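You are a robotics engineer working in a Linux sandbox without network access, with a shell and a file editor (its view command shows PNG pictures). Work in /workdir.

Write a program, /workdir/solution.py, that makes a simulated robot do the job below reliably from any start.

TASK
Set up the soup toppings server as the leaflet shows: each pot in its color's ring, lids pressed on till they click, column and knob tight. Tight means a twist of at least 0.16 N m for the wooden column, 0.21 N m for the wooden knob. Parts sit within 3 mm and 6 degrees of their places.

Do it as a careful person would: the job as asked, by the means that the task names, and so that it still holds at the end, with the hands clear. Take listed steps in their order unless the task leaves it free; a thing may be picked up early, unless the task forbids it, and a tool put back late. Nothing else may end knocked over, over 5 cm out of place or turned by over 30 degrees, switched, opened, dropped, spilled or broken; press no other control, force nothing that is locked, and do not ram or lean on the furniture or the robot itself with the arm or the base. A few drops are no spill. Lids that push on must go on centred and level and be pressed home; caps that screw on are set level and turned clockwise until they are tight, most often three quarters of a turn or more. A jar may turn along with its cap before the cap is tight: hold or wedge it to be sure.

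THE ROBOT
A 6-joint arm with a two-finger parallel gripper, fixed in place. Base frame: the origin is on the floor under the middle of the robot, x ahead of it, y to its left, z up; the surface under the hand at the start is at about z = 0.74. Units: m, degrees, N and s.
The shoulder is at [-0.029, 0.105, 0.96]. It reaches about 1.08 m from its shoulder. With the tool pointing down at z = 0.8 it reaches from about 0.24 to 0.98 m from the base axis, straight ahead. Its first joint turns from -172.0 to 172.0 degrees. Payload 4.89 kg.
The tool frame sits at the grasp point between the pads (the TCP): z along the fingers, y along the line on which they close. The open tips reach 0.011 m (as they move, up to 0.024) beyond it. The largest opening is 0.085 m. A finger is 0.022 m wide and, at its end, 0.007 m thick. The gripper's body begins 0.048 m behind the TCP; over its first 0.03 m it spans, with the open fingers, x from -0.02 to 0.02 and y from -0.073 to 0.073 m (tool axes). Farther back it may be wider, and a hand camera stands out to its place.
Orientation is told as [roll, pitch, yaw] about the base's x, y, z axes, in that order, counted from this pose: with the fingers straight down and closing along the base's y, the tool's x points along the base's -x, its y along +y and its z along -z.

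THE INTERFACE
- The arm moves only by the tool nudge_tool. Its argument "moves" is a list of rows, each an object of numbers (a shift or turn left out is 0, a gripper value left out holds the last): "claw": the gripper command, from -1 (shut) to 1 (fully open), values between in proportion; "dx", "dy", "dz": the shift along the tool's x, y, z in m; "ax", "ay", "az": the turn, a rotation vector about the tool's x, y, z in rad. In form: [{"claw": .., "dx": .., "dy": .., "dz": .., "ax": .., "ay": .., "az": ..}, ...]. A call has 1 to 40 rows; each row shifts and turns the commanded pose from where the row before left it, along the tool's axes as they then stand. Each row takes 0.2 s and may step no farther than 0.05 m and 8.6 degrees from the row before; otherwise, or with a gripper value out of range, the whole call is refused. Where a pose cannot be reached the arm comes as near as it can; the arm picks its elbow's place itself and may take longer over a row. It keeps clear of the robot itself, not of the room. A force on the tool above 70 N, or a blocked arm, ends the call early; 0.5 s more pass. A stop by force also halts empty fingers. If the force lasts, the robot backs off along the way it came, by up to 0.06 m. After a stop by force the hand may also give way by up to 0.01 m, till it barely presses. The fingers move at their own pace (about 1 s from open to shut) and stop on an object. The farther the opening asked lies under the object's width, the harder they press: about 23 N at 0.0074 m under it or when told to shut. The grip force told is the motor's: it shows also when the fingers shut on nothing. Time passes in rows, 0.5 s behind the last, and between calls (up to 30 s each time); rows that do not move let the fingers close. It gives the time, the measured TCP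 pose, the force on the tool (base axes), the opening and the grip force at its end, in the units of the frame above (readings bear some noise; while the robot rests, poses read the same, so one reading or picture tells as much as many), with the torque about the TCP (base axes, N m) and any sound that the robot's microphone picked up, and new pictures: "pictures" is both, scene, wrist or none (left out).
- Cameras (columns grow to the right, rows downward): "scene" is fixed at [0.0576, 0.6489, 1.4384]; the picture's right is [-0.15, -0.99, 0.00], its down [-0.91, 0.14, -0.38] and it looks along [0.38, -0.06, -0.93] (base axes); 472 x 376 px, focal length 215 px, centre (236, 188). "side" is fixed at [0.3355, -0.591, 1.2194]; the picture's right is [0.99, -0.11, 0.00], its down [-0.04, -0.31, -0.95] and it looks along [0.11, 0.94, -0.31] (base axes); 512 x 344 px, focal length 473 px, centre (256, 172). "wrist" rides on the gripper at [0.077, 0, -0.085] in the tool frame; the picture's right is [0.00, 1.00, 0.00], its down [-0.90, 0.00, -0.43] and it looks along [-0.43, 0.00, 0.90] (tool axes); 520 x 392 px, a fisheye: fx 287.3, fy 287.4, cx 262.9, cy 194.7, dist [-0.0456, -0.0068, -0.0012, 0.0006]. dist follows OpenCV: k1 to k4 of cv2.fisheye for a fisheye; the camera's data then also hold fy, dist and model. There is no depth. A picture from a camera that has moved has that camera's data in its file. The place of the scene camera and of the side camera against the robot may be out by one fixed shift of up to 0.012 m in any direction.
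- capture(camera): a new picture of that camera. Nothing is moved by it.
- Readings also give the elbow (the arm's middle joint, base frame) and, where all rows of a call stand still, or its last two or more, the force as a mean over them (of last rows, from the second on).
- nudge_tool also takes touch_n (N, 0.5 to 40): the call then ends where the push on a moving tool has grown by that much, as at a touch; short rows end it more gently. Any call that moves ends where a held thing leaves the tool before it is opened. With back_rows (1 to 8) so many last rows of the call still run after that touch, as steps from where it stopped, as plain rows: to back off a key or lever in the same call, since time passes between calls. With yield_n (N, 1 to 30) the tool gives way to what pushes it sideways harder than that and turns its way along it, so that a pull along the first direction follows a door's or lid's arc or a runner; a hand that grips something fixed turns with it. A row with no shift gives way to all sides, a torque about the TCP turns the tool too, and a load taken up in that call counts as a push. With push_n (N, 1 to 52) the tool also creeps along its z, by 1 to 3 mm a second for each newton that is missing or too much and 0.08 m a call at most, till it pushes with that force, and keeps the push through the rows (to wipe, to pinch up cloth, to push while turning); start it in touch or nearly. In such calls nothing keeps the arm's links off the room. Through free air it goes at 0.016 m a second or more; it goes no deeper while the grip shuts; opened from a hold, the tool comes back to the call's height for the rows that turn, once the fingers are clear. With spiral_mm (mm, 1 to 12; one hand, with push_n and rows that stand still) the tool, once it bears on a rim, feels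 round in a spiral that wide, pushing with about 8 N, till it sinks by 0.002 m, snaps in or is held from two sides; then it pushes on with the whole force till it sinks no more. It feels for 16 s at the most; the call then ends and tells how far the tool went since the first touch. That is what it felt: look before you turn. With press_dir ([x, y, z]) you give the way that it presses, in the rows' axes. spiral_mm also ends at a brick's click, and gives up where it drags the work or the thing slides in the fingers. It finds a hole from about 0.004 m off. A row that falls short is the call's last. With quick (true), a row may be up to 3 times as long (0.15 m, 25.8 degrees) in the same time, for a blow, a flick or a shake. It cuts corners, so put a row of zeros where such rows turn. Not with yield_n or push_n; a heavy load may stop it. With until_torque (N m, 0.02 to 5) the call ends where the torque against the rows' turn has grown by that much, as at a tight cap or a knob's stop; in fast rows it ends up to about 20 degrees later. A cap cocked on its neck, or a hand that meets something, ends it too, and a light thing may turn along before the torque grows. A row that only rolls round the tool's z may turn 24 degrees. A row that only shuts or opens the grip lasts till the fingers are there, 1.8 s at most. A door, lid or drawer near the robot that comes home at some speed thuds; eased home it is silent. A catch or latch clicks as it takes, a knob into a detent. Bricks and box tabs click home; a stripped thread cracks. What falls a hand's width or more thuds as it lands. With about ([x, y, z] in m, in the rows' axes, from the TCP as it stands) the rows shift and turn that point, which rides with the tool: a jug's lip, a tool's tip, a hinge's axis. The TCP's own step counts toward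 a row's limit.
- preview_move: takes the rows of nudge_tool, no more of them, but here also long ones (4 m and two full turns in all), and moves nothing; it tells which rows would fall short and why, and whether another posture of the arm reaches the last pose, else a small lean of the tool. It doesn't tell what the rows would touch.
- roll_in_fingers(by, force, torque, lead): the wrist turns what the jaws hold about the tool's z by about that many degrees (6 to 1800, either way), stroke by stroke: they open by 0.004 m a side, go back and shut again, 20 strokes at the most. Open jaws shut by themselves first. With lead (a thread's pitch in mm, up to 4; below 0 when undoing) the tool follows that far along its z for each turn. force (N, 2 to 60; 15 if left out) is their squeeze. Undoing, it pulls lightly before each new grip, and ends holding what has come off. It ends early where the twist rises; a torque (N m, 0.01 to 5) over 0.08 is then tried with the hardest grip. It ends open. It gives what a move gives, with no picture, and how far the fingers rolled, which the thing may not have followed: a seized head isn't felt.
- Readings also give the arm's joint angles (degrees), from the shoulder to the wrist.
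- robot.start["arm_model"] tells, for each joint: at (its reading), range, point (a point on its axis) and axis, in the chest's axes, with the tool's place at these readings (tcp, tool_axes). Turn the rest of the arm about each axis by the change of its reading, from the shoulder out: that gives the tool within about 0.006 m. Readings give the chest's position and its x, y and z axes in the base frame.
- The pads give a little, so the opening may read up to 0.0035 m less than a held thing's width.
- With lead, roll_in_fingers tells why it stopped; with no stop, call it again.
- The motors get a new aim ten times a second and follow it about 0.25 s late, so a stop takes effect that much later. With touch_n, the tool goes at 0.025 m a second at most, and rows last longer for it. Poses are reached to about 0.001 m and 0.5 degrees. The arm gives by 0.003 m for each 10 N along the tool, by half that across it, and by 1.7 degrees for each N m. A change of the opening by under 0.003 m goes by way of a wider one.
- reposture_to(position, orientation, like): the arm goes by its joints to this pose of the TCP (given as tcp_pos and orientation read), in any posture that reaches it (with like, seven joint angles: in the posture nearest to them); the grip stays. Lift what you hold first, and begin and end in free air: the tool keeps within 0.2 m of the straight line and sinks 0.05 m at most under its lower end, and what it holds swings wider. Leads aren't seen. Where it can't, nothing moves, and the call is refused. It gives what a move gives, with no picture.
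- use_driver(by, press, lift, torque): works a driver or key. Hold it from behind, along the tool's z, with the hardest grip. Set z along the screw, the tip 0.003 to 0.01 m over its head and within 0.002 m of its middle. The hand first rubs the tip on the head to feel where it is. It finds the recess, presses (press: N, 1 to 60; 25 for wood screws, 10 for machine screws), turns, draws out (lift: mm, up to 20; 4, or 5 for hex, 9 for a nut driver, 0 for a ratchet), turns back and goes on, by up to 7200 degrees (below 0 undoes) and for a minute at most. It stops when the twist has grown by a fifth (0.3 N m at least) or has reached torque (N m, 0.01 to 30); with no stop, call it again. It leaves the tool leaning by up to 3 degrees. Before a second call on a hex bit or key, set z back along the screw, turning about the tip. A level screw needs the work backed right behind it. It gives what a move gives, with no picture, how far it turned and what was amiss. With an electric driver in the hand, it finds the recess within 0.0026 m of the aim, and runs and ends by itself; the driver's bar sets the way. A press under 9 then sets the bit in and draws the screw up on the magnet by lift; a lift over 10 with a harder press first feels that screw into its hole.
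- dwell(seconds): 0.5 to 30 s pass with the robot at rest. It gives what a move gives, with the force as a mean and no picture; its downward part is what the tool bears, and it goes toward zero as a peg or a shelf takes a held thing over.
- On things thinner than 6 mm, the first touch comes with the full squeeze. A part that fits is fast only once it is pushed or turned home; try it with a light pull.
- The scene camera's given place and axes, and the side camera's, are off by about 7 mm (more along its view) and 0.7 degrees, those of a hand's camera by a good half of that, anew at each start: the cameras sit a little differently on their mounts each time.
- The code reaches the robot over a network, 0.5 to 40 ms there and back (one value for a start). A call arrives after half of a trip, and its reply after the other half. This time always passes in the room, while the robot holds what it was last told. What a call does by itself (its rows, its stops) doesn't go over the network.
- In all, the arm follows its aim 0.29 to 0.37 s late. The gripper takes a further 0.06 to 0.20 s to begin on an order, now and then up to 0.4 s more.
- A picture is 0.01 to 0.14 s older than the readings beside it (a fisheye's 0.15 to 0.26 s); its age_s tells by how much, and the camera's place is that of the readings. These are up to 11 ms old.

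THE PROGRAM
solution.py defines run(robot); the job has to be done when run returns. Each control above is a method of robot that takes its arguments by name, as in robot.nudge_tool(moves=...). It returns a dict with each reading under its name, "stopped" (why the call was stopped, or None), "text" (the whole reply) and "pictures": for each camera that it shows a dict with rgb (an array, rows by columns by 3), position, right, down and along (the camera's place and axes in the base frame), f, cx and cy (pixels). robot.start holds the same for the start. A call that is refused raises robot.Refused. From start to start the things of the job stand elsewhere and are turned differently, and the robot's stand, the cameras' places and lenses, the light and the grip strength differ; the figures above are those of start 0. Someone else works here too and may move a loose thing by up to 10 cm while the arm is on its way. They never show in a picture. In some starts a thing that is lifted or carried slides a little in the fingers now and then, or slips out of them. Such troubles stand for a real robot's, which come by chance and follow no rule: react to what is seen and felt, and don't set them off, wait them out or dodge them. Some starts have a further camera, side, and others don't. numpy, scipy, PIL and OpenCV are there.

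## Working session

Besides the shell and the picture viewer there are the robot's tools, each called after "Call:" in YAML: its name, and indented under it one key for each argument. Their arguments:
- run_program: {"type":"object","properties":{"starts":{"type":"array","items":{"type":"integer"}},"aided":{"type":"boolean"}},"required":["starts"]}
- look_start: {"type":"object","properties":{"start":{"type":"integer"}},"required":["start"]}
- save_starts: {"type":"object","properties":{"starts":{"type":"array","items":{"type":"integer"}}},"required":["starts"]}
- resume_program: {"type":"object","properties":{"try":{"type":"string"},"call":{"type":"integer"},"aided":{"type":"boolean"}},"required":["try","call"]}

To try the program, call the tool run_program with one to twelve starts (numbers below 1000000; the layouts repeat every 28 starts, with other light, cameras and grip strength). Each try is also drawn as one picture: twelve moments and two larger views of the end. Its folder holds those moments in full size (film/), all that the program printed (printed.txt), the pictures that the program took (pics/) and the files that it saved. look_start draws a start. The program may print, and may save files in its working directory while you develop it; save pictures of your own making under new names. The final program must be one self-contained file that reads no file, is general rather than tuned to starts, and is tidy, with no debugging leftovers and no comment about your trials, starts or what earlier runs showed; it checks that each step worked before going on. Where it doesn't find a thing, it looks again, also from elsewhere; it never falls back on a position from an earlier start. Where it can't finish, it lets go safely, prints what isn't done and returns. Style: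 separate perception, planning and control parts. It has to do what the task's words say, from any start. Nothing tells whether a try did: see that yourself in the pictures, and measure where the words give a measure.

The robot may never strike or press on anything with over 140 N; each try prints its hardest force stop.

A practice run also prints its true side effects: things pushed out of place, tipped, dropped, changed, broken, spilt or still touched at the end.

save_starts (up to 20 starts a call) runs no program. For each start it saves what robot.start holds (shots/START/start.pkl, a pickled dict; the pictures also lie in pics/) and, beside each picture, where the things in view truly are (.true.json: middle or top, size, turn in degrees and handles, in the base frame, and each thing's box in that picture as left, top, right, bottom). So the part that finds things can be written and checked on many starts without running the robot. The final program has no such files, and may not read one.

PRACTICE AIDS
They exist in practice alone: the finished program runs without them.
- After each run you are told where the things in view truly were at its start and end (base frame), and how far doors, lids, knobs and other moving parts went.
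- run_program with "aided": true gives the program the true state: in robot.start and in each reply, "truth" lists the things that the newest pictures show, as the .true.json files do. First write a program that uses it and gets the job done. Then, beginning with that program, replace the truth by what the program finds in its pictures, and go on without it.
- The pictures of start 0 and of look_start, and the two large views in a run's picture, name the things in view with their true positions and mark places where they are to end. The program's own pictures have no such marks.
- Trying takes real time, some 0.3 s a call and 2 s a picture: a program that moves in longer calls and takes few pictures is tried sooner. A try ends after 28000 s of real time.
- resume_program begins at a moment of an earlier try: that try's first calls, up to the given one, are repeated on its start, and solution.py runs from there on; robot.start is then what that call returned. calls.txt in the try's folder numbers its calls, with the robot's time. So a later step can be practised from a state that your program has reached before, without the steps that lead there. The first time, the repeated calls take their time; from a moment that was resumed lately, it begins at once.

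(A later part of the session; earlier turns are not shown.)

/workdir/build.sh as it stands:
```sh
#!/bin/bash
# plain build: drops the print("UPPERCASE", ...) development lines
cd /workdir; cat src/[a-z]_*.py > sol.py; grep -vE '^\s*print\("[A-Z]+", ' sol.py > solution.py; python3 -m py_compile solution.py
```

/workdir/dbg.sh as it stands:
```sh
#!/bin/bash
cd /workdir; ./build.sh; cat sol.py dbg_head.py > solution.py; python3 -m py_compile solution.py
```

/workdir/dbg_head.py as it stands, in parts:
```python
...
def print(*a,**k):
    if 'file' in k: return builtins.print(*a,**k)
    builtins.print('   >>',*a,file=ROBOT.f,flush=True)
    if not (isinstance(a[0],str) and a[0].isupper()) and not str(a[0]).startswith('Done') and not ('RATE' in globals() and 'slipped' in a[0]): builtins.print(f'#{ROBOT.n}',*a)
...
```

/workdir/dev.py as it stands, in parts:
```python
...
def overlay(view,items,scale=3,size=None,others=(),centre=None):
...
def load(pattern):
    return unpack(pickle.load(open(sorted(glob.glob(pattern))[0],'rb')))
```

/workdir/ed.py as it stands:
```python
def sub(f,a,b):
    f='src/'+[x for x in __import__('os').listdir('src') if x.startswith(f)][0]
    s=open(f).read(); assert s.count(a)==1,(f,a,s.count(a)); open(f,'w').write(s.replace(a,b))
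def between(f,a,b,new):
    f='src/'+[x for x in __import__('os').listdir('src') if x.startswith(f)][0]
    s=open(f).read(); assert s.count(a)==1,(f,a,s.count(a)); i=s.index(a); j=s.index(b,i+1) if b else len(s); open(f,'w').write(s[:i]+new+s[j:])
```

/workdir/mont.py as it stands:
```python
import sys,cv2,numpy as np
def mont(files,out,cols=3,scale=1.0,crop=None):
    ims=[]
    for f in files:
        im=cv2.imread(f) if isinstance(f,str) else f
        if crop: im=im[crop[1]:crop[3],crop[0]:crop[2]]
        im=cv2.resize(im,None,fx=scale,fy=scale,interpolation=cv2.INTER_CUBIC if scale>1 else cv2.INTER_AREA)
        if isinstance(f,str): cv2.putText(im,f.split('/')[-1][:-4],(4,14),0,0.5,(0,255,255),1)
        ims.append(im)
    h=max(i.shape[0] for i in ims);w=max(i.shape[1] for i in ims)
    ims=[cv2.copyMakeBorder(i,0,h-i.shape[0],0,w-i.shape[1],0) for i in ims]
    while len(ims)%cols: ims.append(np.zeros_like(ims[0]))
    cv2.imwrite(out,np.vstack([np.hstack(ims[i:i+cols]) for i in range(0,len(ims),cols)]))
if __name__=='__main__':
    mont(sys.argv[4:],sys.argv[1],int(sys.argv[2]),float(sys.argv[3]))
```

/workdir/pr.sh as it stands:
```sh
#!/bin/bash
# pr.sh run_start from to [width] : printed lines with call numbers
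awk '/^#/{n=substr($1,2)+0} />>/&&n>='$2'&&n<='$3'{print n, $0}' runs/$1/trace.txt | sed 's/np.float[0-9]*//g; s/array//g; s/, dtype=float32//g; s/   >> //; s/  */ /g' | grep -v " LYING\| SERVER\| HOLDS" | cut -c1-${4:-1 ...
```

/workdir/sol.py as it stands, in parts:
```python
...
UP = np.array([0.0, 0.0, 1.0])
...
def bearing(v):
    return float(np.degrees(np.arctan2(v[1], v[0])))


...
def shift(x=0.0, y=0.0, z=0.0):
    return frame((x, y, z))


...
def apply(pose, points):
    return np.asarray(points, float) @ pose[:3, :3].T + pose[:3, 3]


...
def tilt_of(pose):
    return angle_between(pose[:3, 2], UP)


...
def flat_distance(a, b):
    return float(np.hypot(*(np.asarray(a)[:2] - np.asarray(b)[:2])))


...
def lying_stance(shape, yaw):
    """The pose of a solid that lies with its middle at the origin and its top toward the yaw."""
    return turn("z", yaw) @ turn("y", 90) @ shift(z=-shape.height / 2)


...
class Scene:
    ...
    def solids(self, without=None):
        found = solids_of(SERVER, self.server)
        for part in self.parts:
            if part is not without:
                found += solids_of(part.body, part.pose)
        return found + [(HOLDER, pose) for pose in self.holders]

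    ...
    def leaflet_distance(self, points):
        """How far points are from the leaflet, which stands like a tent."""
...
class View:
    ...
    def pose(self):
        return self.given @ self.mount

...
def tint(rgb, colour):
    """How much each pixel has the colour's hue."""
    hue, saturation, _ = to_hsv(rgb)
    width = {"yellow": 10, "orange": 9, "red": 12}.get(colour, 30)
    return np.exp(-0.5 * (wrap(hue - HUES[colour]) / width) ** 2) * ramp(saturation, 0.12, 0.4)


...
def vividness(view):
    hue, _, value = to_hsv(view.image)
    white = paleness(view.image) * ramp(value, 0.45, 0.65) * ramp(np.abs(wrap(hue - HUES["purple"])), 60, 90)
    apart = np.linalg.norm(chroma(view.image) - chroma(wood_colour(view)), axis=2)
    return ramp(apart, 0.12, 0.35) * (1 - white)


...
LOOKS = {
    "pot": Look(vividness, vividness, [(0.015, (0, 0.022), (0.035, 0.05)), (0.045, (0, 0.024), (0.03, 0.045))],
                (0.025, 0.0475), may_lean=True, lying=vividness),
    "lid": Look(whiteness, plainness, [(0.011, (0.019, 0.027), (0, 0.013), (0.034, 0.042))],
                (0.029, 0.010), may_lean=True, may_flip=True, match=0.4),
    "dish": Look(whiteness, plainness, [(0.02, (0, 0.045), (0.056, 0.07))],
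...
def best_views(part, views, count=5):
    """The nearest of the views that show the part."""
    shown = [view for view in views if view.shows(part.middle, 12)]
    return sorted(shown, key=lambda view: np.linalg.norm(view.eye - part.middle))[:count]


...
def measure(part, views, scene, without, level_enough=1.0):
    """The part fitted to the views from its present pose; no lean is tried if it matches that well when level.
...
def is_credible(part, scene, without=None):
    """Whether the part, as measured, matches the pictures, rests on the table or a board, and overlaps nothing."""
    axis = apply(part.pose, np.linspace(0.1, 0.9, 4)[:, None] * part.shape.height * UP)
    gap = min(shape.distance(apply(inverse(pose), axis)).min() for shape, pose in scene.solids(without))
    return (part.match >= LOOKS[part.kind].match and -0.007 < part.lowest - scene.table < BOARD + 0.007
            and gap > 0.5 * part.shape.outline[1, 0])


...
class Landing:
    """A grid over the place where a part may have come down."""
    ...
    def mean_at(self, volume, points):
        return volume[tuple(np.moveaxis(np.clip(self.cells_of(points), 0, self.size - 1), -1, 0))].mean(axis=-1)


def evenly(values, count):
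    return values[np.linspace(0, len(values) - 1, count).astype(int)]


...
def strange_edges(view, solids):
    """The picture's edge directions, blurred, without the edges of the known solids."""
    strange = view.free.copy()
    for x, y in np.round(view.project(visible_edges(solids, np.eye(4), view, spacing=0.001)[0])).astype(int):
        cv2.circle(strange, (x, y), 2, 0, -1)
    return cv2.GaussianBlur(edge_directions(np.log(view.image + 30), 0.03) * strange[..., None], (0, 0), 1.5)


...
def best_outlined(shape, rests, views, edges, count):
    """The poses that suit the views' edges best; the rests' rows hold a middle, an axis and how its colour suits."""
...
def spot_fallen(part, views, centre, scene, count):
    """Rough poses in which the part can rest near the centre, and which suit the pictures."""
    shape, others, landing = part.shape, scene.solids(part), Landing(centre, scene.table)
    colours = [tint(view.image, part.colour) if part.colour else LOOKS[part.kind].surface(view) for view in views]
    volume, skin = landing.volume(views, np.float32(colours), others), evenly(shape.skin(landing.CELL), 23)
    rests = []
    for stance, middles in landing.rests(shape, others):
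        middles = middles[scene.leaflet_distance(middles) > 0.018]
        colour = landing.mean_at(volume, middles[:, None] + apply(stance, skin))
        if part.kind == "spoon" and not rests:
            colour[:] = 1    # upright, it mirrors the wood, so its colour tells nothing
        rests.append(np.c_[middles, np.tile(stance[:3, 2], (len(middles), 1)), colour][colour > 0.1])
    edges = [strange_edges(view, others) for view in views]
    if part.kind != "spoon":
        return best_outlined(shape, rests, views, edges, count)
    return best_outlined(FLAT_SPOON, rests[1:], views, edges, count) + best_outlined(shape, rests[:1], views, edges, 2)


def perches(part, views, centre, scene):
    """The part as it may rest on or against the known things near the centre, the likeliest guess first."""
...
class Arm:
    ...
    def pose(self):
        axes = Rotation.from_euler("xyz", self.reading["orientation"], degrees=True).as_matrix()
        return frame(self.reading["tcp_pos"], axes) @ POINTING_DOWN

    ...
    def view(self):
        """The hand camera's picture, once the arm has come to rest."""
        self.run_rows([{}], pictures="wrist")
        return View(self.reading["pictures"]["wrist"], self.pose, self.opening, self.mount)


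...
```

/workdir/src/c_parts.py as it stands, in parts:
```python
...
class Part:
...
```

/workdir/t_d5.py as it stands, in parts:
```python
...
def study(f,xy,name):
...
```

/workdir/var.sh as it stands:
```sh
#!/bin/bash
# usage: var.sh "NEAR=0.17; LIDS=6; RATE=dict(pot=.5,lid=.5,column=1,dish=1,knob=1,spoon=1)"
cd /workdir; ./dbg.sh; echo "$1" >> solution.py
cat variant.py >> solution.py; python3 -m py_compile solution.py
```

View /workdir/v/v1.png

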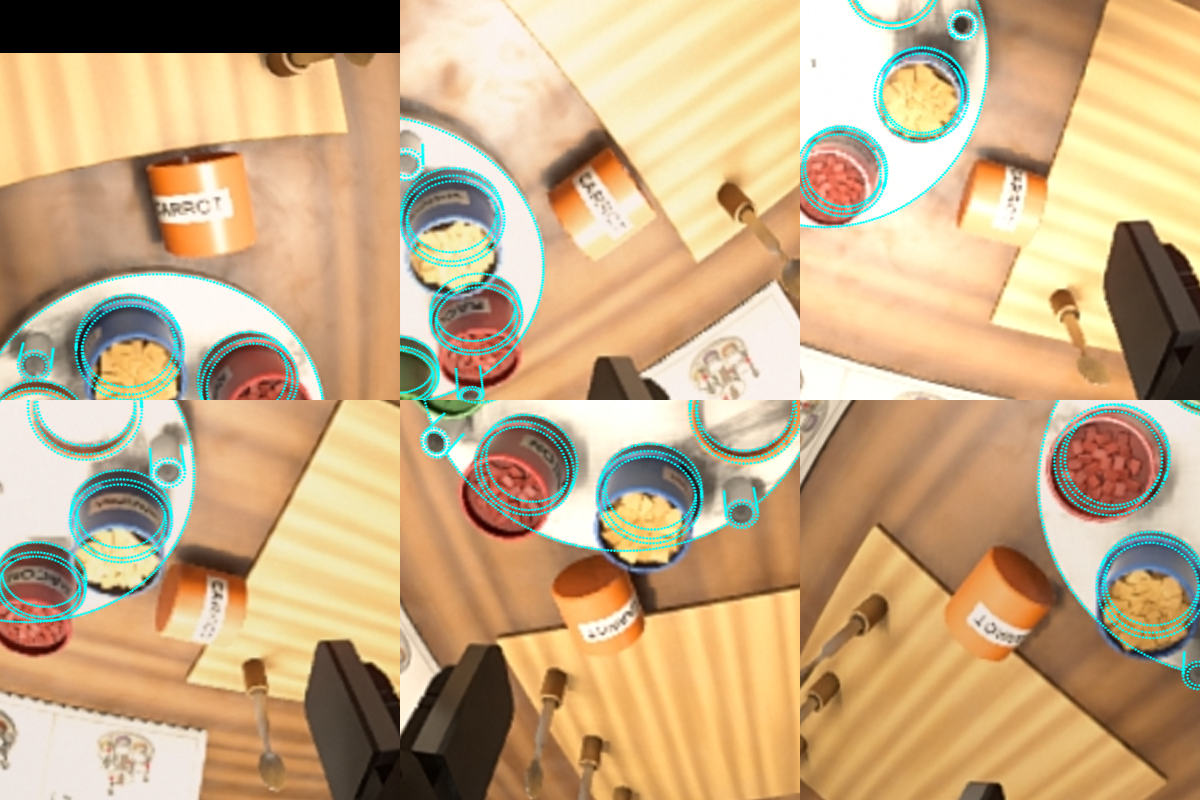

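```bash
cd /workdir; ./pr.sh 035_start7 333 346 | head -40; python3 - <<'E'
exec(open('t_d5.py').read())
views,scene,idx,centre,tr=load('runs/035_start7/d0333_where_pot.pkl')
part=scene.parts[idx]
print([ (k,t['centre']) for k,t in tr.items() if 'pot' in k])
for yaw in range(0,360,60):
    p=Part('pot',shift(.346,.645,.765)@lying_stance(part.shape,yaw),strayed=True)
    q=measure(p,best_views(p,views),scene,part,1.0)
    print(yaw,np.round(q.middle,3),round(tilt_of(q.pose)),round(bearing(q.pose[:3,2])),round(q.match,2),is_credible(q,scene,part))
    if yaw==0 or q.match>b.match: b=q
ims=[overlay(v,[(b.body,b.pose)],3,400) for v in views[:6]]
cv2.imwrite('v/v1.png',np.vstack([np.hstack(ims[:3]),np.hstack(ims[3:6])]))
E
```

```text
333 WHERE orange pot []
333 PERCH [0.276 0.444 0.769] 90 [0.281 0.437 0.766] 100 0.04 True
333 PERCH [0.282 0.435 0.769] 90 [0.295 0.427 0.751] 89 0.06 False
333 PERCH [0.183 0.489 0.769] 90 [0.183 0.486 0.779] 87 0.05 True
333 PERCH [0.174 0.531 0.769] 90 [0.174 0.523 0.772] 79 0.07 True
333 PERCH [0.177 0.426 0.769] 90 [0.175 0.425 0.766] 90 0.04 True
333 PERCH [0.318 0.387 0.772] 100 [0.327 0.392 0.77 ] 102 0.06 True
333 PERCH [0.27 0.519 0.769] 90 [0.266 0.522 0.77 ] 136 0.04 True
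333 PERCH [0.201 0.468 0.769] 90 [0.202 0.466 0.778] 86 0.05 True
333 PERCH [0.168 0.435 0.769] 90 [0.174 0.425 0.766] 87 0.05 True
333 PERCH [0.408 0.375 0.79 ] 60 [0.414 0.377 0.792] 68 0.11 True
333 PERCH [0.186 0.519 0.769] 90 [0.179 0.532 0.762] 94 0.09 True
333 PERCH [0.192 0.48 0.769] 90 [0.185 0.485 0.779] 87 0.05 True
333 PERCH [0.27 0.453 0.769] 90 [0.285 0.446 0.764] 100 0.06 True
333 PERCH [0.225 0.462 0.769] 90 [0.226 0.456 0.762] 85 0.05 True
333 PERCH [0.288 0.423 0.769] 90 [0.304 0.418 0.772] 104 0.08 True
333 PERCH [0.306 0.612 0.769] 90 [0.313 0.606 0.773] 70 0.13 True
333 PERCHES orange pot []
345 WHERE orange pot []
345 PERCH [0.35 0.628 0.771] 170 [0.359 0.635 0.751] 11 0.23 False
345 PERCH [0.344 0.634 0.768] 0 [0.358 0.636 0.753] 151 0.2 False
345 PERCH [0.29 0.43 0.769] 90 [0.305 0.412 0.761] 87 0.04 True
345 PERCH [0.284 0.445 0.769] 90 [0.286 0.457 0.768] 86 0.1 True
345 PERCH [0.416 0.364 0.769] 90 [0.418 0.368 0.746] 101 0.09 False
345 PERCH [0.311 0.604 0.769] 90 [0.308 0.612 0.753] 80 0.26 False
345 PERCH [0.425 0.361 0.769] 90 [0.434 0.354 0.736] 84 0.17 False
345 PERCH [0.398 0.364 0.769] 90 [0.385 0.367 0.743] 77 0.08 False
345 PERCH [0.425 0.367 0.782] 60 [0.423 0.364 0.775] 132 0.11 True
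345 PERCH [0.272 0.487 0.769] 90 [0.276 0.485 0.74 ] 84 0.14 False
345 PERCH [0.425 0.358 0.769] 90 [0.42 0.359 0.772] 85 0.1 True
345 PERCH [0.272 0.511 0.776] 110 [0.27 0.516 0.779] 95 0.07 True
345 PERCH [0.419 0.379 0.783] 120 [0.42 0.38 0.786] 64 0.12 True
345 PERCH [0.296 0.421 0.769] 90 [0.304 0.41 0.771] 86 0.05 True
345 PERCH [0.35 0.637 0.769] 90 [0.347 0.647 0.75 ] 94 0.3 False
345 PERCH [0.347 0.625 0.772] 10 [0.358 0.635 0.75 ] 10 0.22 False
345 PERCHES orange pot []
[('cheese pot', [0.466, 0.455, 0.786]), ('chives pot', [0.483, 0.527, 0.786]), ('bacon pot', [0.43, 0.576, 0.786]), ('croutons pot', [0.36, 0.554, 0.786]), ('carrot pot', [0.346, 0.645, 0.764]), ('onion pot', [0.395, 0.434, 0.786]), ('pot lid', [0.314, 0.337, 0.746])]
0 [0.347 0.645 0.763] 88 136 0.54 True
60 [0.347 0.645 0.763] 88 136 0.54 True
120 [0.347 0.645 0.763] 88 136 0.54 True
180 [0.347 0.645 0.763] 88 136 0.54 True
240 [0.347 0.645 0.763] 88 136 0.54 True
300 [0.347 0.645 0.763] 88 136 0.54 True
```

View /workdir/v/v1.png

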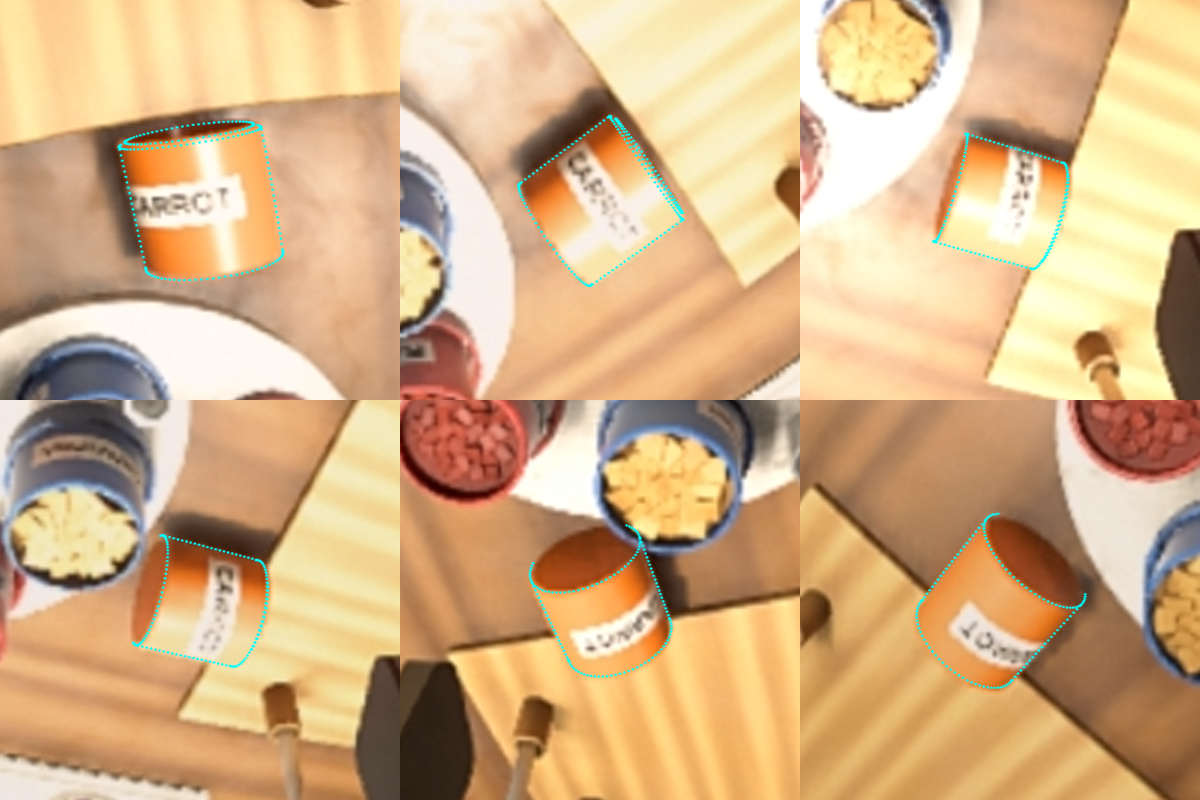

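```bash
cd /workdir; ls t_*.py; ./pr.sh 035_start27 455 500 | grep -v "PERCH "; python3 - <<'E'
exec(open('t_d5.py').read())
study('runs/035_start27/d0478_where_pot.pkl',np.array([.554,.639]),'onion')
E
```

```text
t_a1.py
t_a2.py
t_a3.py
t_a4.py
t_a5.py
t_a6.py
t_a7.py
t_a8.py
t_a9.py
t_b2.py
t_b3.py
t_b4.py
t_b5.py
t_b6.py
t_b7.py
t_b8.py
t_b9.py
t_bowl.py
t_c1.py
t_c2.py
t_d1.py
t_d2.py
t_d3.py
t_d4.py
t_d5.py
t_d6.py
t_d7.py
t_d8.py
t_dark.py
t_dark2.py
t_dark3.py
t_det.py
t_f1.py
t_f2.py
t_g1.py
t_hold.py
t_lid.py
t_plan.py
t_r1.py
t_rim.py
t_s1.py
t_s2.py
t_s3.py
t_s4.py
t_sp.py
t_surv.py
t_v1.py
t_v10.py
t_v11.py
t_v12.py
t_v13.py
t_v2.py
t_v3.py
t_v4.py
t_v5.py
t_v6.py
t_v7.py
t_v8.py
t_v9.py
t_w1.py
t_w2.py
t_x1.py
t_x2.py
t_y0.py
t_y1.py
t_y2.py
t_y3.py
t_y4.py
t_z1.py
t_z2.py
459 Dropped purple pot 16/21 r=0.02
459 The purple pot slipped out of the fingers; looking for it.
462 SEATED purple pot [ 7.2 -5.3 -5.8] 0.48
464 SEATED purple pot [ 0.2 -0.3 1.1] 0.14
466 SEATED purple pot [ 0. -0. 0.2] 0.15
478 WHERE purple pot []
478 PERCHES purple pot []
498 WHERE purple pot []
498 Gave up: the purple pot is not to be seen
499 Done: pots.
499 GRIP lid seat cost 2.7 pitch 0 open 0.073 turn 100
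purple pot [0.4606 0.4208] [0.4911 0.4432 0.7618] 6
onion pot [0.479, 0.511, 0.834] [0.05, 0.05, 0.048]
allowed True 0.020095336793319808 0.23274533242718198
0 [0.282 0.141 0.768] [0.284 0.136 0.764] 180 0.07 False 0.7401 0 [0.35 0.02 0.06 0.   0.83 0.  ]
0 [0.181 0.272 0.768] [0.178 0.279 0.771] 0 0.08 False 0.747 0 [0.33 0.02 0.06 0.   0.84 0.  ]
0 [0.741 0.472 0.768] [0.757 0.476 0.749] 6 0.24 False 0.7233 0 [0.25 0.01 0.03 0.   0.45 0.  ]
0 [0.219 0.197 0.768] [0.222 0.206 0.754] 0 0.1 False 0.7303 0 [0.37 0.02 0.06 0.   0.8  0.  ]
LYING [(array([0.227, 0.182], dtype=float32), np.float64(0.2)), (array([0.181, 0.23 ], dtype=float32), np.float64(0.2))]
1 [0.227 0.182 0.769] [0.234 0.181 0.784] 95 0.3 False 0.7572 0 [0.26 0.01 0.06 0.   0.68 0.  ]
1 [0.181 0.23  0.769] [0.166 0.21  0.763] 93 0.23 False 0.737 0 [0.31 0.02 0.06 0.   0.72 0.  ]
red pot [0.02 0.   0.49 0.   0.63 0.02] [0.516 0.512 0.786] True
green pot [0.17 0.46 0.   0.   0.   0.  ] [0.563 0.456 0.786] True
yellow pot [0.76 0.04 0.01 0.   0.37 0.  ] [0.538 0.387 0.786] True
blue pot [0.   0.   0.02 0.71 0.01 0.08] [0.444 0.499 0.786] True
purple pot [0.02 0.   0.42 0.   0.09 0.2 ] [0.466 0.372 0.764] False
orange pot [0.21 0.01 0.12 0.   0.94 0.01] [0.419 0.431 0.786] True
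```

View /workdir/v/v1.png

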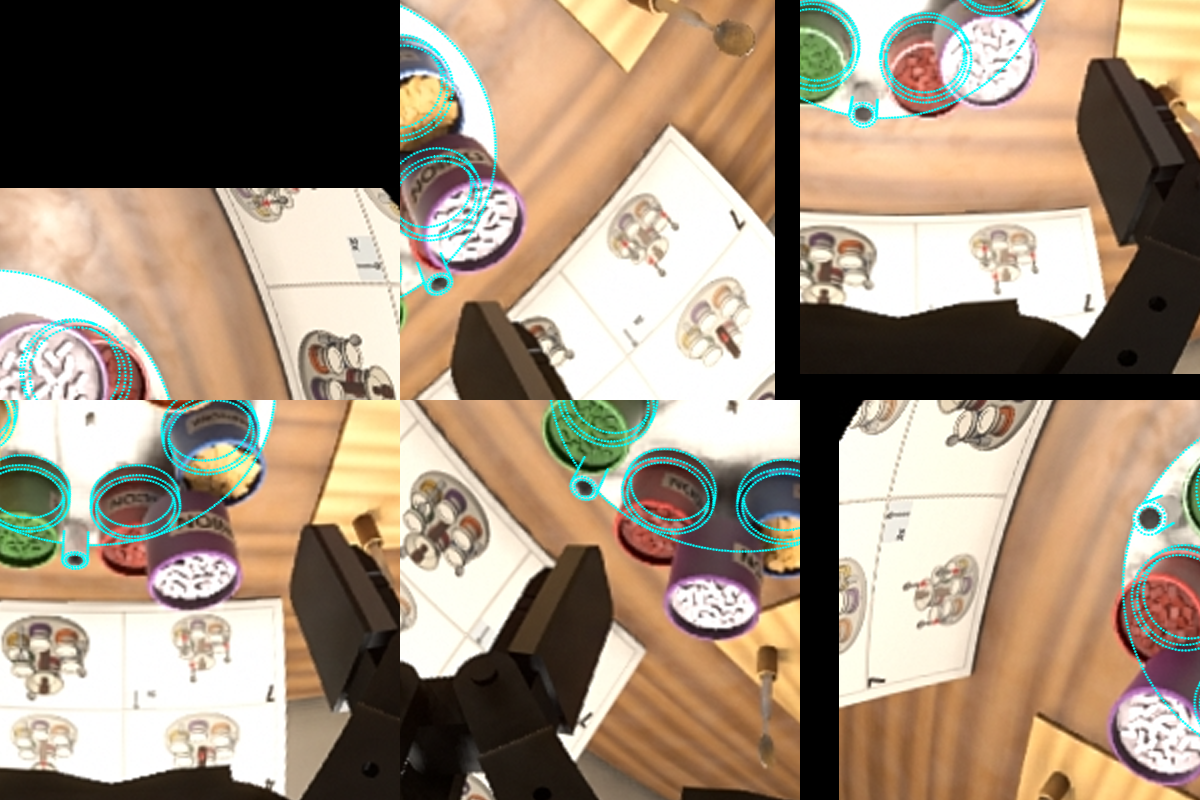

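```bash
cd /workdir; ./pr.sh 035_start27 478 478 ; cat t_d6.py; echo ----; cat t_d7.py; echo ---; cat t_d8.py; ./pr.sh 035_start12 450 602 | grep -v "PERCH "
```

```text
478 WHERE purple pot []
478 PERCHES purple pot []
from dev import *
import sol,sys
ims=[]
for f in ('031_start14/d0625',):
    part,views,scene=load(f'runs/{f}_examine.pkl')
    scene.parts=[p for p in scene.parts if flat_distance(p.middle,part.middle)>0.005]+[part]
    others=scene.solids(part); o=fit_options(part,others)
    pose = slide_search(part.body, part.pose, views, 0.012, step=0.0015, blur=2.0, **o)
    seen=measure(dataclasses.replace(part,pose=pose),views+part.views[:3],scene,part)
    print(place_of(pose)-place_of(part.pose),seen.middle,tilt_of(seen.pose),seen.match,[match_of(seen,[v],others) for v in views],[len(visible_edges(seen.body,seen.pose,v,others,0.0012)[0]) for v in views])
    ims.append(np.hstack([overlay(v,[(part.body,seen.pose)],2,420,centre=seen.middle) for v in views[:3]]))
cv2.imwrite('v/v1.png',np.vstack(ims[:2]))
----
from dev import *
import sol,sys
from multiprocessing import Pool
sol.print=lambda *a,**k:None
def one(f):
    part,views,scene=load(f)
    near=min((p for p in scene.parts if p.kind==part.kind),key=lambda p:np.linalg.norm(p.middle-part.middle))
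    scene.parts=[p for p in scene.parts if p is not near]+[part]
    if not(part.strayed or part.lowest>scene.table+0.015): return None
    sh=[round(share_in_sight(part.body,part.pose,[v],scene.solids(part)),1) for v in views]
    views=[v for v,s in zip(views,sh) if s>0.4]
    if not views: return f'{f[5:-12]} {part.name} BLIND {sh}'
    if part.lying and part.lowest<scene.table+0.012 and min(sh)>0.4 and flat_distance(part.middle,place_of(scene.server))>0.19: return None
    s=examine(part,views,scene)
    if s is None: return None
    r=is_at_rest(s,scene,part)
    if not r or min(sh)<=0.4 or part.lowest>scene.table+0.015: return f'{f[5:-12]} {part.name} {sh} rest={r} m{s.match:.2f} t{tilt_of(s.pose):.0f} z{s.lowest:.3f} {np.round((s.middle-part.middle)*1000)}'
cv2.setNumThreads(1)
with Pool(2) as P:
    for o in P.imap(one,sorted(glob.glob('runs/03[014]*/d*_examine.pkl')+glob.glob('runs/02[5678]*/d*_examine.pkl'))):
        if o: print(o,flush=True)
---
from dev import *
views,scene,idx,centre,tr=load(f'runs/031_start26/d0867_where_spoon.pkl'); part=scene.parts[idx]
L=Landing(np.r_[centre,0],scene.table); others=scene.solids(part)
st,m=next(L.rests(part.shape,others)); print(len(m),m[:2])
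ax=np.tile(UP,(len(m),1))
for sh in (FLAT_SPOON,part.shape):
    sc=sum(outline_votes(sh,m,ax,v,strange_edges(v,others)) for v in views)
    for i in np.argsort(-sc)[:5]: print(m[i],sc[i])
    d=np.linalg.norm(m[:,:2]-(.4703,.6846),axis=1); print(sc[d<0.004])
453 Dropped lid 13/17 r=0.04
453 The lid slipped out of the fingers; looking for it.
456 SEATED lid [-3.4 -4.1 -1.5] 0.3
458 SEATED lid [-1.6 -5. -8.6] 0.31
460 SEATED lid [-1.9 -3.3 -4.4] 0.24
472 WHERE lid ['[0.434 0.414 0.752] t168 m0.86']
476 EXAMINE lid [0.4333 0.4145 0.7571] [0.1 0.4 0.1] t168 m0.78
476 GRIP lid seat None
476 GRIP lid seat None
476 GRIP lid stand cost 13.0 pitch 120 open 0.073 turn 136
481 EXAMINE lid [0.4334 0.4149 0.7572] [-0.1 -0. -0.1] t168 m0.81
481 GRIP lid stand cost 12.9 pitch 120 open 0.073 turn 121
489 HOLD lid [ 2.6 -0.1 2.3] 6.8
506 WHERE lid []
506 PERCHES lid ['[0.069 0.585 0.768] t86 m0.39']
512 EXAMINE lid [0.0642 0.584 0.7676] NONE
524 WHERE lid []
524 PERCHES lid ['[0.481 0.639 0.78 ] t118 m0.35']
530 EXAMINE lid [0.4845 0.6413 0.7827] [-18. -3.8 -15.2] P t69 m0.39
530 GRIP lid seat cost 15.1 pitch 64 open 0.073 turn -160
536 EXAMINE lid [0.4665 0.6376 0.7675] [ 4.7 -6.3 0.5] P t66 m0.39
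536 GRIP lid seat cost 14.2 pitch 56 open 0.073 turn 50
542 GRIP lid seat cost 34.1 pitch 56 open 0.073 turn 50
548 EXAMINE lid [0.4712 0.6312 0.768 ] [ 0.4 -0.3 -0. ] P t64 m0.39
548 GRIP lid seat cost 31.9 pitch 56 open 0.073 turn 50
554 GRIP lid stand None
554 GRIP lid stand None
554 GRIP lid lay None
554 GRIP lid lay None
554 GRIP lid lay by its ends None
554 GRIP lid lay by its ends None
554 Moved lid False
566 WHERE lid []
566 PERCHES lid []
578 WHERE lid []
578 PERCHES lid []
600 WHERE lid []
600 Gave up: the lid is not to be seen
601 GRIP lid seat cost 2.6 pitch 0 open 0.073 turn 100
```

```bash
cd /workdir; ls runs/*/d*_where_pot.pkl | wc -l; cat > t_e1.py <<'E'
from dev import *
import sol,sys,time
from multiprocessing import Pool
sol.print=lambda *a,**k:None
NAME=dict(yellow='cheese',green='chives',red='bacon',blue='croutons',orange='carrot',purple='onion')
def variants(part,v):
    t=tint(v.image,part.colour)
    return dict(a=t, b=t*(0.3+0.7*vividness(v)))
def one(f):
    try: views,scene,idx,centre,tr=load(f)
    except Exception as e: return None
    part=scene.parts[idx]; t=tr.get(NAME[part.colour]+' pot') if isinstance(tr,dict) else None
    if t is None or len(views)>6 or flat_distance(np.array(t['centre']),np.r_[centre[:2],0])>0.17: return None
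    c=np.array(t['centre'])
    shape, others, landing = part.shape, scene.solids(part), Landing(np.r_[centre[:2],0], scene.table)
    R=list(landing.rests(shape, others)); edges=[strange_edges(v, others) for v in views]
    vs=[variants(part,v) for v in views]; out=f'{f[5:-14]} {part.colour} z{c[2]:.3f}'
    for k,thr in (('a',.1),('a',.02),('b',.02)):
        volume, skin = landing.volume(views, np.float32([x[k] for x in vs]), others), evenly(shape.skin(landing.CELL), 23)
        rests=[]
        for stance, middles in R:
            middles = middles[scene.leaflet_distance(middles) > 0.018]
            colour = landing.mean_at(volume, middles[:, None] + apply(stance, skin))
            rests.append(np.c_[middles, np.tile(stance[:3, 2], (len(middles), 1)), colour][colour > thr])
        P=best_outlined(shape, rests, views, edges, 16)
        d=[np.linalg.norm(apply(p,shape.height/2*UP)-c) for p in P]
        hit=[i for i,x in enumerate(d) if x<0.009]
        out+=f' | {k}{thr} {hit[0] if hit else "--"} {min(d+[1])*1000:.0f}'
    return out
cv2.setNumThreads(1)
fs=sorted(glob.glob('runs/03[015]*/d*_where_pot.pkl'))
print(len(fs))
with Pool(2) as P:
    for o in P.imap(one,fs):
        if o: print(o,flush=True)
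E
time timeout 560 python3 - < t_e1.py
```

```text
189
100
030_start1/d0105 red z0.765 | a0.1 0 3 | a0.02 0 3 | b0.02 0 3
030_start1/d0147 red z0.765 | a0.1 0 3 | a0.02 0 3 | b0.02 0 3
030_start1/d0192 yellow z0.772 | a0.1 0 3 | a0.02 0 3 | b0.02 0 3
030_start1/d0245 green z0.770 | a0.1 0 1 | a0.02 0 1 | b0.02 0 1
030_start1/d0305 purple z0.768 | a0.1 0 4 | a0.02 0 2 | b0.02 0 3
030_start13/d0120 orange z0.773 | a0.1 0 3 | a0.02 0 3 | b0.02 0 3
030_start13/d0162 orange z0.765 | a0.1 0 4 | a0.02 0 4 | b0.02 0 3
030_start13/d0237 yellow z0.765 | a0.1 0 3 | a0.02 0 3 | b0.02 0 3
030_start13/d0279 yellow z0.765 | a0.1 0 3 | a0.02 0 3 | b0.02 0 3
030_start13/d0315 yellow z0.765 | a0.1 0 4 | a0.02 0 4 | b0.02 0 4
030_start17/d0079 green z0.770 | a0.1 0 6 | a0.02 0 6 | b0.02 0 6
030_start17/d0126 yellow z0.772 | a0.1 0 3 | a0.02 0 3 | b0.02 0 3
030_start17/d0146 yellow z0.772 | a0.1 0 3 | a0.02 0 3 | b0.02 0 3
030_start17/d0200 orange z0.765 | a0.1 0 4 | a0.02 0 4 | b0.02 0 4
030_start17/d0238 orange z0.765 | a0.1 -- 56 | a0.02 -- 56 | b0.02 0 3
030_start24/d0105 red z0.820 | a0.1 0 2 | a0.02 0 2 | b0.02 0 2
030_start24/d0162 blue z0.772 | a0.1 0 3 | a0.02 0 3 | b0.02 0 3
030_start24/d0212 green z0.764 | a0.1 0 5 | a0.02 0 5 | b0.02 0 5
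030_start5/d0059 yellow z0.793 | a0.1 0 1 | a0.02 0 1 | b0.02 0 1
030_start5/d0173 yellow z0.793 | a0.1 0 2 | a0.02 0 2 | b0.02 0 1
030_start5/d0304 blue z0.795 | a0.1 0 1 | a0.02 0 1 | b0.02 0 1
030_start9/d0060 purple z0.772 | a0.1 -- 1000 | a0.02 0 3 | b0.02 0 3
030_start9/d0129 blue z0.772 | a0.1 -- 144 | a0.02 0 4 | b0.02 0 4
030_start9/d0177 red z0.764 | a0.1 0 4 | a0.02 0 4 | b0.02 0 4
030_start9/d0242 yellow z0.772 | a0.1 0 3 | a0.02 0 3 | b0.02 0 3
030_start9/d0352 orange z0.764 | a0.1 0 6 | a0.02 0 6 | b0.02 0 4
031_start14/d0102 green z0.772 | a0.1 0 3 | a0.02 0 3 | b0.02 0 3
031_start14/d0176 purple z0.765 | a0.1 0 4 | a0.02 0 4 | b0.02 0 4
031_start14/d0218 purple z0.765 | a0.1 0 3 | a0.02 0 3 | b0.02 0 3
031_start14/d0317 red z0.769 | a0.1 0 2 | a0.02 0 2 | b0.02 0 2
031_start14/d0355 red z0.765 | a0.1 0 3 | a0.02 0 3 | b0.02 0 3
031_start14/d0391 red z0.765 | a0.1 0 3 | a0.02 0 3 | b0.02 0 3
031_start20/d0141 orange z0.772 | a0.1 0 3 | a0.02 0 3 | b0.02 0 3
031_start20/d0200 blue z0.772 | a0.1 0 3 | a0.02 0 3 | b0.02 0 3
031_start20/d0233 blue z0.773 | a0.1 0 4 | a0.02 0 4 | b0.02 0 4
031_start20/d0272 blue z0.773 | a0.1 0 4 | a0.02 0 4 | b0.02 0 4
031_start26/d0104 red z0.764 | a0.1 0 4 | a0.02 0 4 | b0.02 0 4
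031_start7/d0064 green z0.765 | a0.1 0 4 | a0.02 0 4 | b0.02 0 3
031_start7/d0139 green z0.764 | a0.1 0 4 | a0.02 0 4 | b0.02 0 4
031_start7/d0219 blue z0.768 | a0.1 -- 70 | a0.02 2 1 | b0.02 2 1
031_start7/d0231 blue z0.768 | a0.1 -- 70 | a0.02 1 2 | b0.02 1 2
031_start7/d0276 purple z0.764 | a0.1 0 4 | a0.02 0 4 | b0.02 0 4
031_start7/d0326 red z0.764 | a0.1 0 4 | a0.02 0 4 | b0.02 0 4
031_start7/d0353 red z0.764 | a0.1 0 4 | a0.02 0 4 | b0.02 0 4
031_start7/d0382 red z0.764 | a0.1 0 4 | a0.02 0 4 | b0.02 0 4
031_start9/d0104 blue z0.765 | a0.1 0 3 | a0.02 0 3 | b0.02 0 3
031_start9/d0141 blue z0.773 | a0.1 0 4 | a0.02 0 4 | b0.02 0 4
031_start9/d0224 green z0.765 | a0.1 0 3 | a0.02 0 3 | b0.02 0 3
031_start9/d0266 green z0.765 | a0.1 0 3 | a0.02 0 3 | b0.02 0 3
031_start9/d0425 orange z0.765 | a0.1 0 4 | a0.02 0 4 | b0.02 0 3
035_start12/d0066 purple z0.765 | a0.1 0 3 | a0.02 0 3 | b0.02 0 3
real	9m20.011s
user	0m0.596s
sys	0m0.083s
```

```bash
cd /workdir; python3 - <<'E'
exec(open('ed.py').read())
sub('f_','''    colours = [tint(view.image, part.colour) if part.colour else LOOKS[part.kind].surface(view) for view in views]
''','''    colours = [LOOKS[part.kind].surface(view) for view in views]
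    if part.colour:
        colours = [(0.3 + 0.7 * vivid) * tint(view.image, part.colour) for vivid, view in zip(colours, views)]
''')
sub('f_','[colour > 0.1])','[colour > 0.02])')
E
./build.sh; python3 - <<'E'
from dev import *
import sol,time
sol.print=lambda *a,**k:None
for f in ['035_start7/d0333_where_pot','035_start7/d0345_where_pot','035_start27/d0478_where_pot','031_start26/d0867_where_spoon','035_start12/d0506_where_lid']:
    views,scene,idx,centre,tr=load(f'runs/{f}.pkl'); part=scene.parts[idx]; t=time.time()
    g=perches(part,views,np.r_[centre,0],scene)
    print(f,[(np.round(p.middle,3),round(tilt_of(p.pose)),round(p.match,2)) for p in g],round(time.time()-t))
E
```

```text
035_start7/d0333_where_pot [(array([0.347, 0.645, 0.763]), 88, np.float64(0.53))] 15
035_start7/d0345_where_pot [(array([0.347, 0.645, 0.763]), 87, np.float64(0.52))] 14
035_start27/d0478_where_pot [(array([0.479, 0.511, 0.833]), 1, np.float64(0.59))] 13
031_start26/d0867_where_spoon [(array([0.47 , 0.685, 0.798]), 1, np.float64(0.42))] 16
035_start12/d0506_where_lid [(array([0.069, 0.585, 0.768]), 86, np.float64(0.39))] 13
```

```bash
cd /workdir; cat variant.py; ./var.sh "FORCE_LAY=0; NEAR=0.14; LIDS=0; RATE=dict(pot=0,lid=0,column=.5,dish=.3,knob=.6,spoon=.7)"
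```

```text
import os, resource
RNG=np.random.default_rng(int(time.time()*1000)%100000)
DROPS=[]
_bring=Fitter.bring_in
def _bring_in(self,seat):
    """Lets the part go on the way to the server, as a slip would."""
    if DROPS and DROPS[-1] is self.held:
        DROPS.pop(); a=self.arm; h=HANDLING[self.held.kind]
        goal=raised(self.scene.server@seat,h.hover)@inverse(self.hold)
        corners=self.planner.route(a.pose,goal,a.opening,self.held,self.hold)
        way=np.concatenate([a.kinematics.line(p,q,0.04,8.0)[1:] for p,q in zip([a.pose]+corners,corners)])
        near=[i for i,p in enumerate(way) if flat_distance(place_of(p@self.hold),place_of(self.scene.server))<NEAR and flat_distance(place_of(p),place_of(goal))>0.005]
        k=int(RNG.choice(near or [len(way)-1]))
        rows=[]
        for i,ch in enumerate(np.linalg.inv(np.r_[[a.pose],way[:-1]])@way):
            rows.append(dict(zip(("dx","dy","dz","ax","ay","az"),map(float,np.r_[place_of(ch),Rotation.from_matrix(ch[:3,:3]).as_rotvec()]))))
        rows[max(k-1,0)]['claw']=a.claw(h.width+0.012)
        a.carrying=False
        a.run_rows(rows[:k+3])
        print('Dropped',self.held.name,f'{k}/{len(rows)}',f'r={flat_distance(place_of(way[k]@self.hold),place_of(self.scene.server)):.2f}')
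        raise Dropped('test')
    return _bring(self,seat)
Fitter.bring_in=_bring_in
_install=Fitter.install
def _safe(self,part,seat):
    if RNG.random()<RATE[part.kind] and not part.placed and not DROPS: DROPS.append(part)
    try: _install(self,part,seat)
    except Trouble as t:
        print('Gave up:',t); DROPS.clear(); self.stand_clear(); part.placed=True
        if 'seen' in str(t): part.pose=shift(0,0,0)
        raise GaveUp()
class GaveUp(Exception): pass
Fitter.install=_safe
def _steps(self):
    def ring_of(pot): return RING_PLACES[list(HUES).index(pot.colour)]
    done=[]
    def safely(f):
        try: f(); return True
        except GaveUp: return False
    def pots():
        for _ in range(6):
            pot=self.easiest('pot',ring_of)
            if safely(lambda:self.install(pot,ring_of(pot))): done.append(pot)
    def lids():
        for pot in done[:LIDS]:
            seat=inverse(self.scene.server)@raised(pot.pose,LID_SEAT)
            safely(lambda:self.install(self.easiest('lid',lambda _:seat),seat))
    def stack():
        all(safely(lambda:self.stack(k)) for k in ('column','dish','knob'))
    def spoons():
        for socket in SOCKET_PLACES: safely(lambda:self.install(self.easiest("spoon", lambda _: socket), socket))
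    return [_all_steps(self)[0],('pots',pots),('lids',lids),('stack',stack),('spoons',spoons)]
_all_steps=Assembly.steps
Assembly.steps=_steps
def _sweeps(self): yield self.sweep(35,0.96)
Lookout.sweeps=_sweeps
_gf=grips_for
LAID=set()
def grips_for(part,purpose):
    if FORCE_LAY and part.lying and part.kind in('pot','knob') and part.name not in LAID and purpose!=LAYINGS[1]: return None
    return _gf(part,purpose)
_mtc=Fitter.move_to_clearing
def _m(self,part,shunned):
    ly=part.lying; r=_mtc(self,part,shunned)
    if ly: print('Moved',part.name,r); LAID.add(part.name)
    return r
Fitter.move_to_clearing=_m
```

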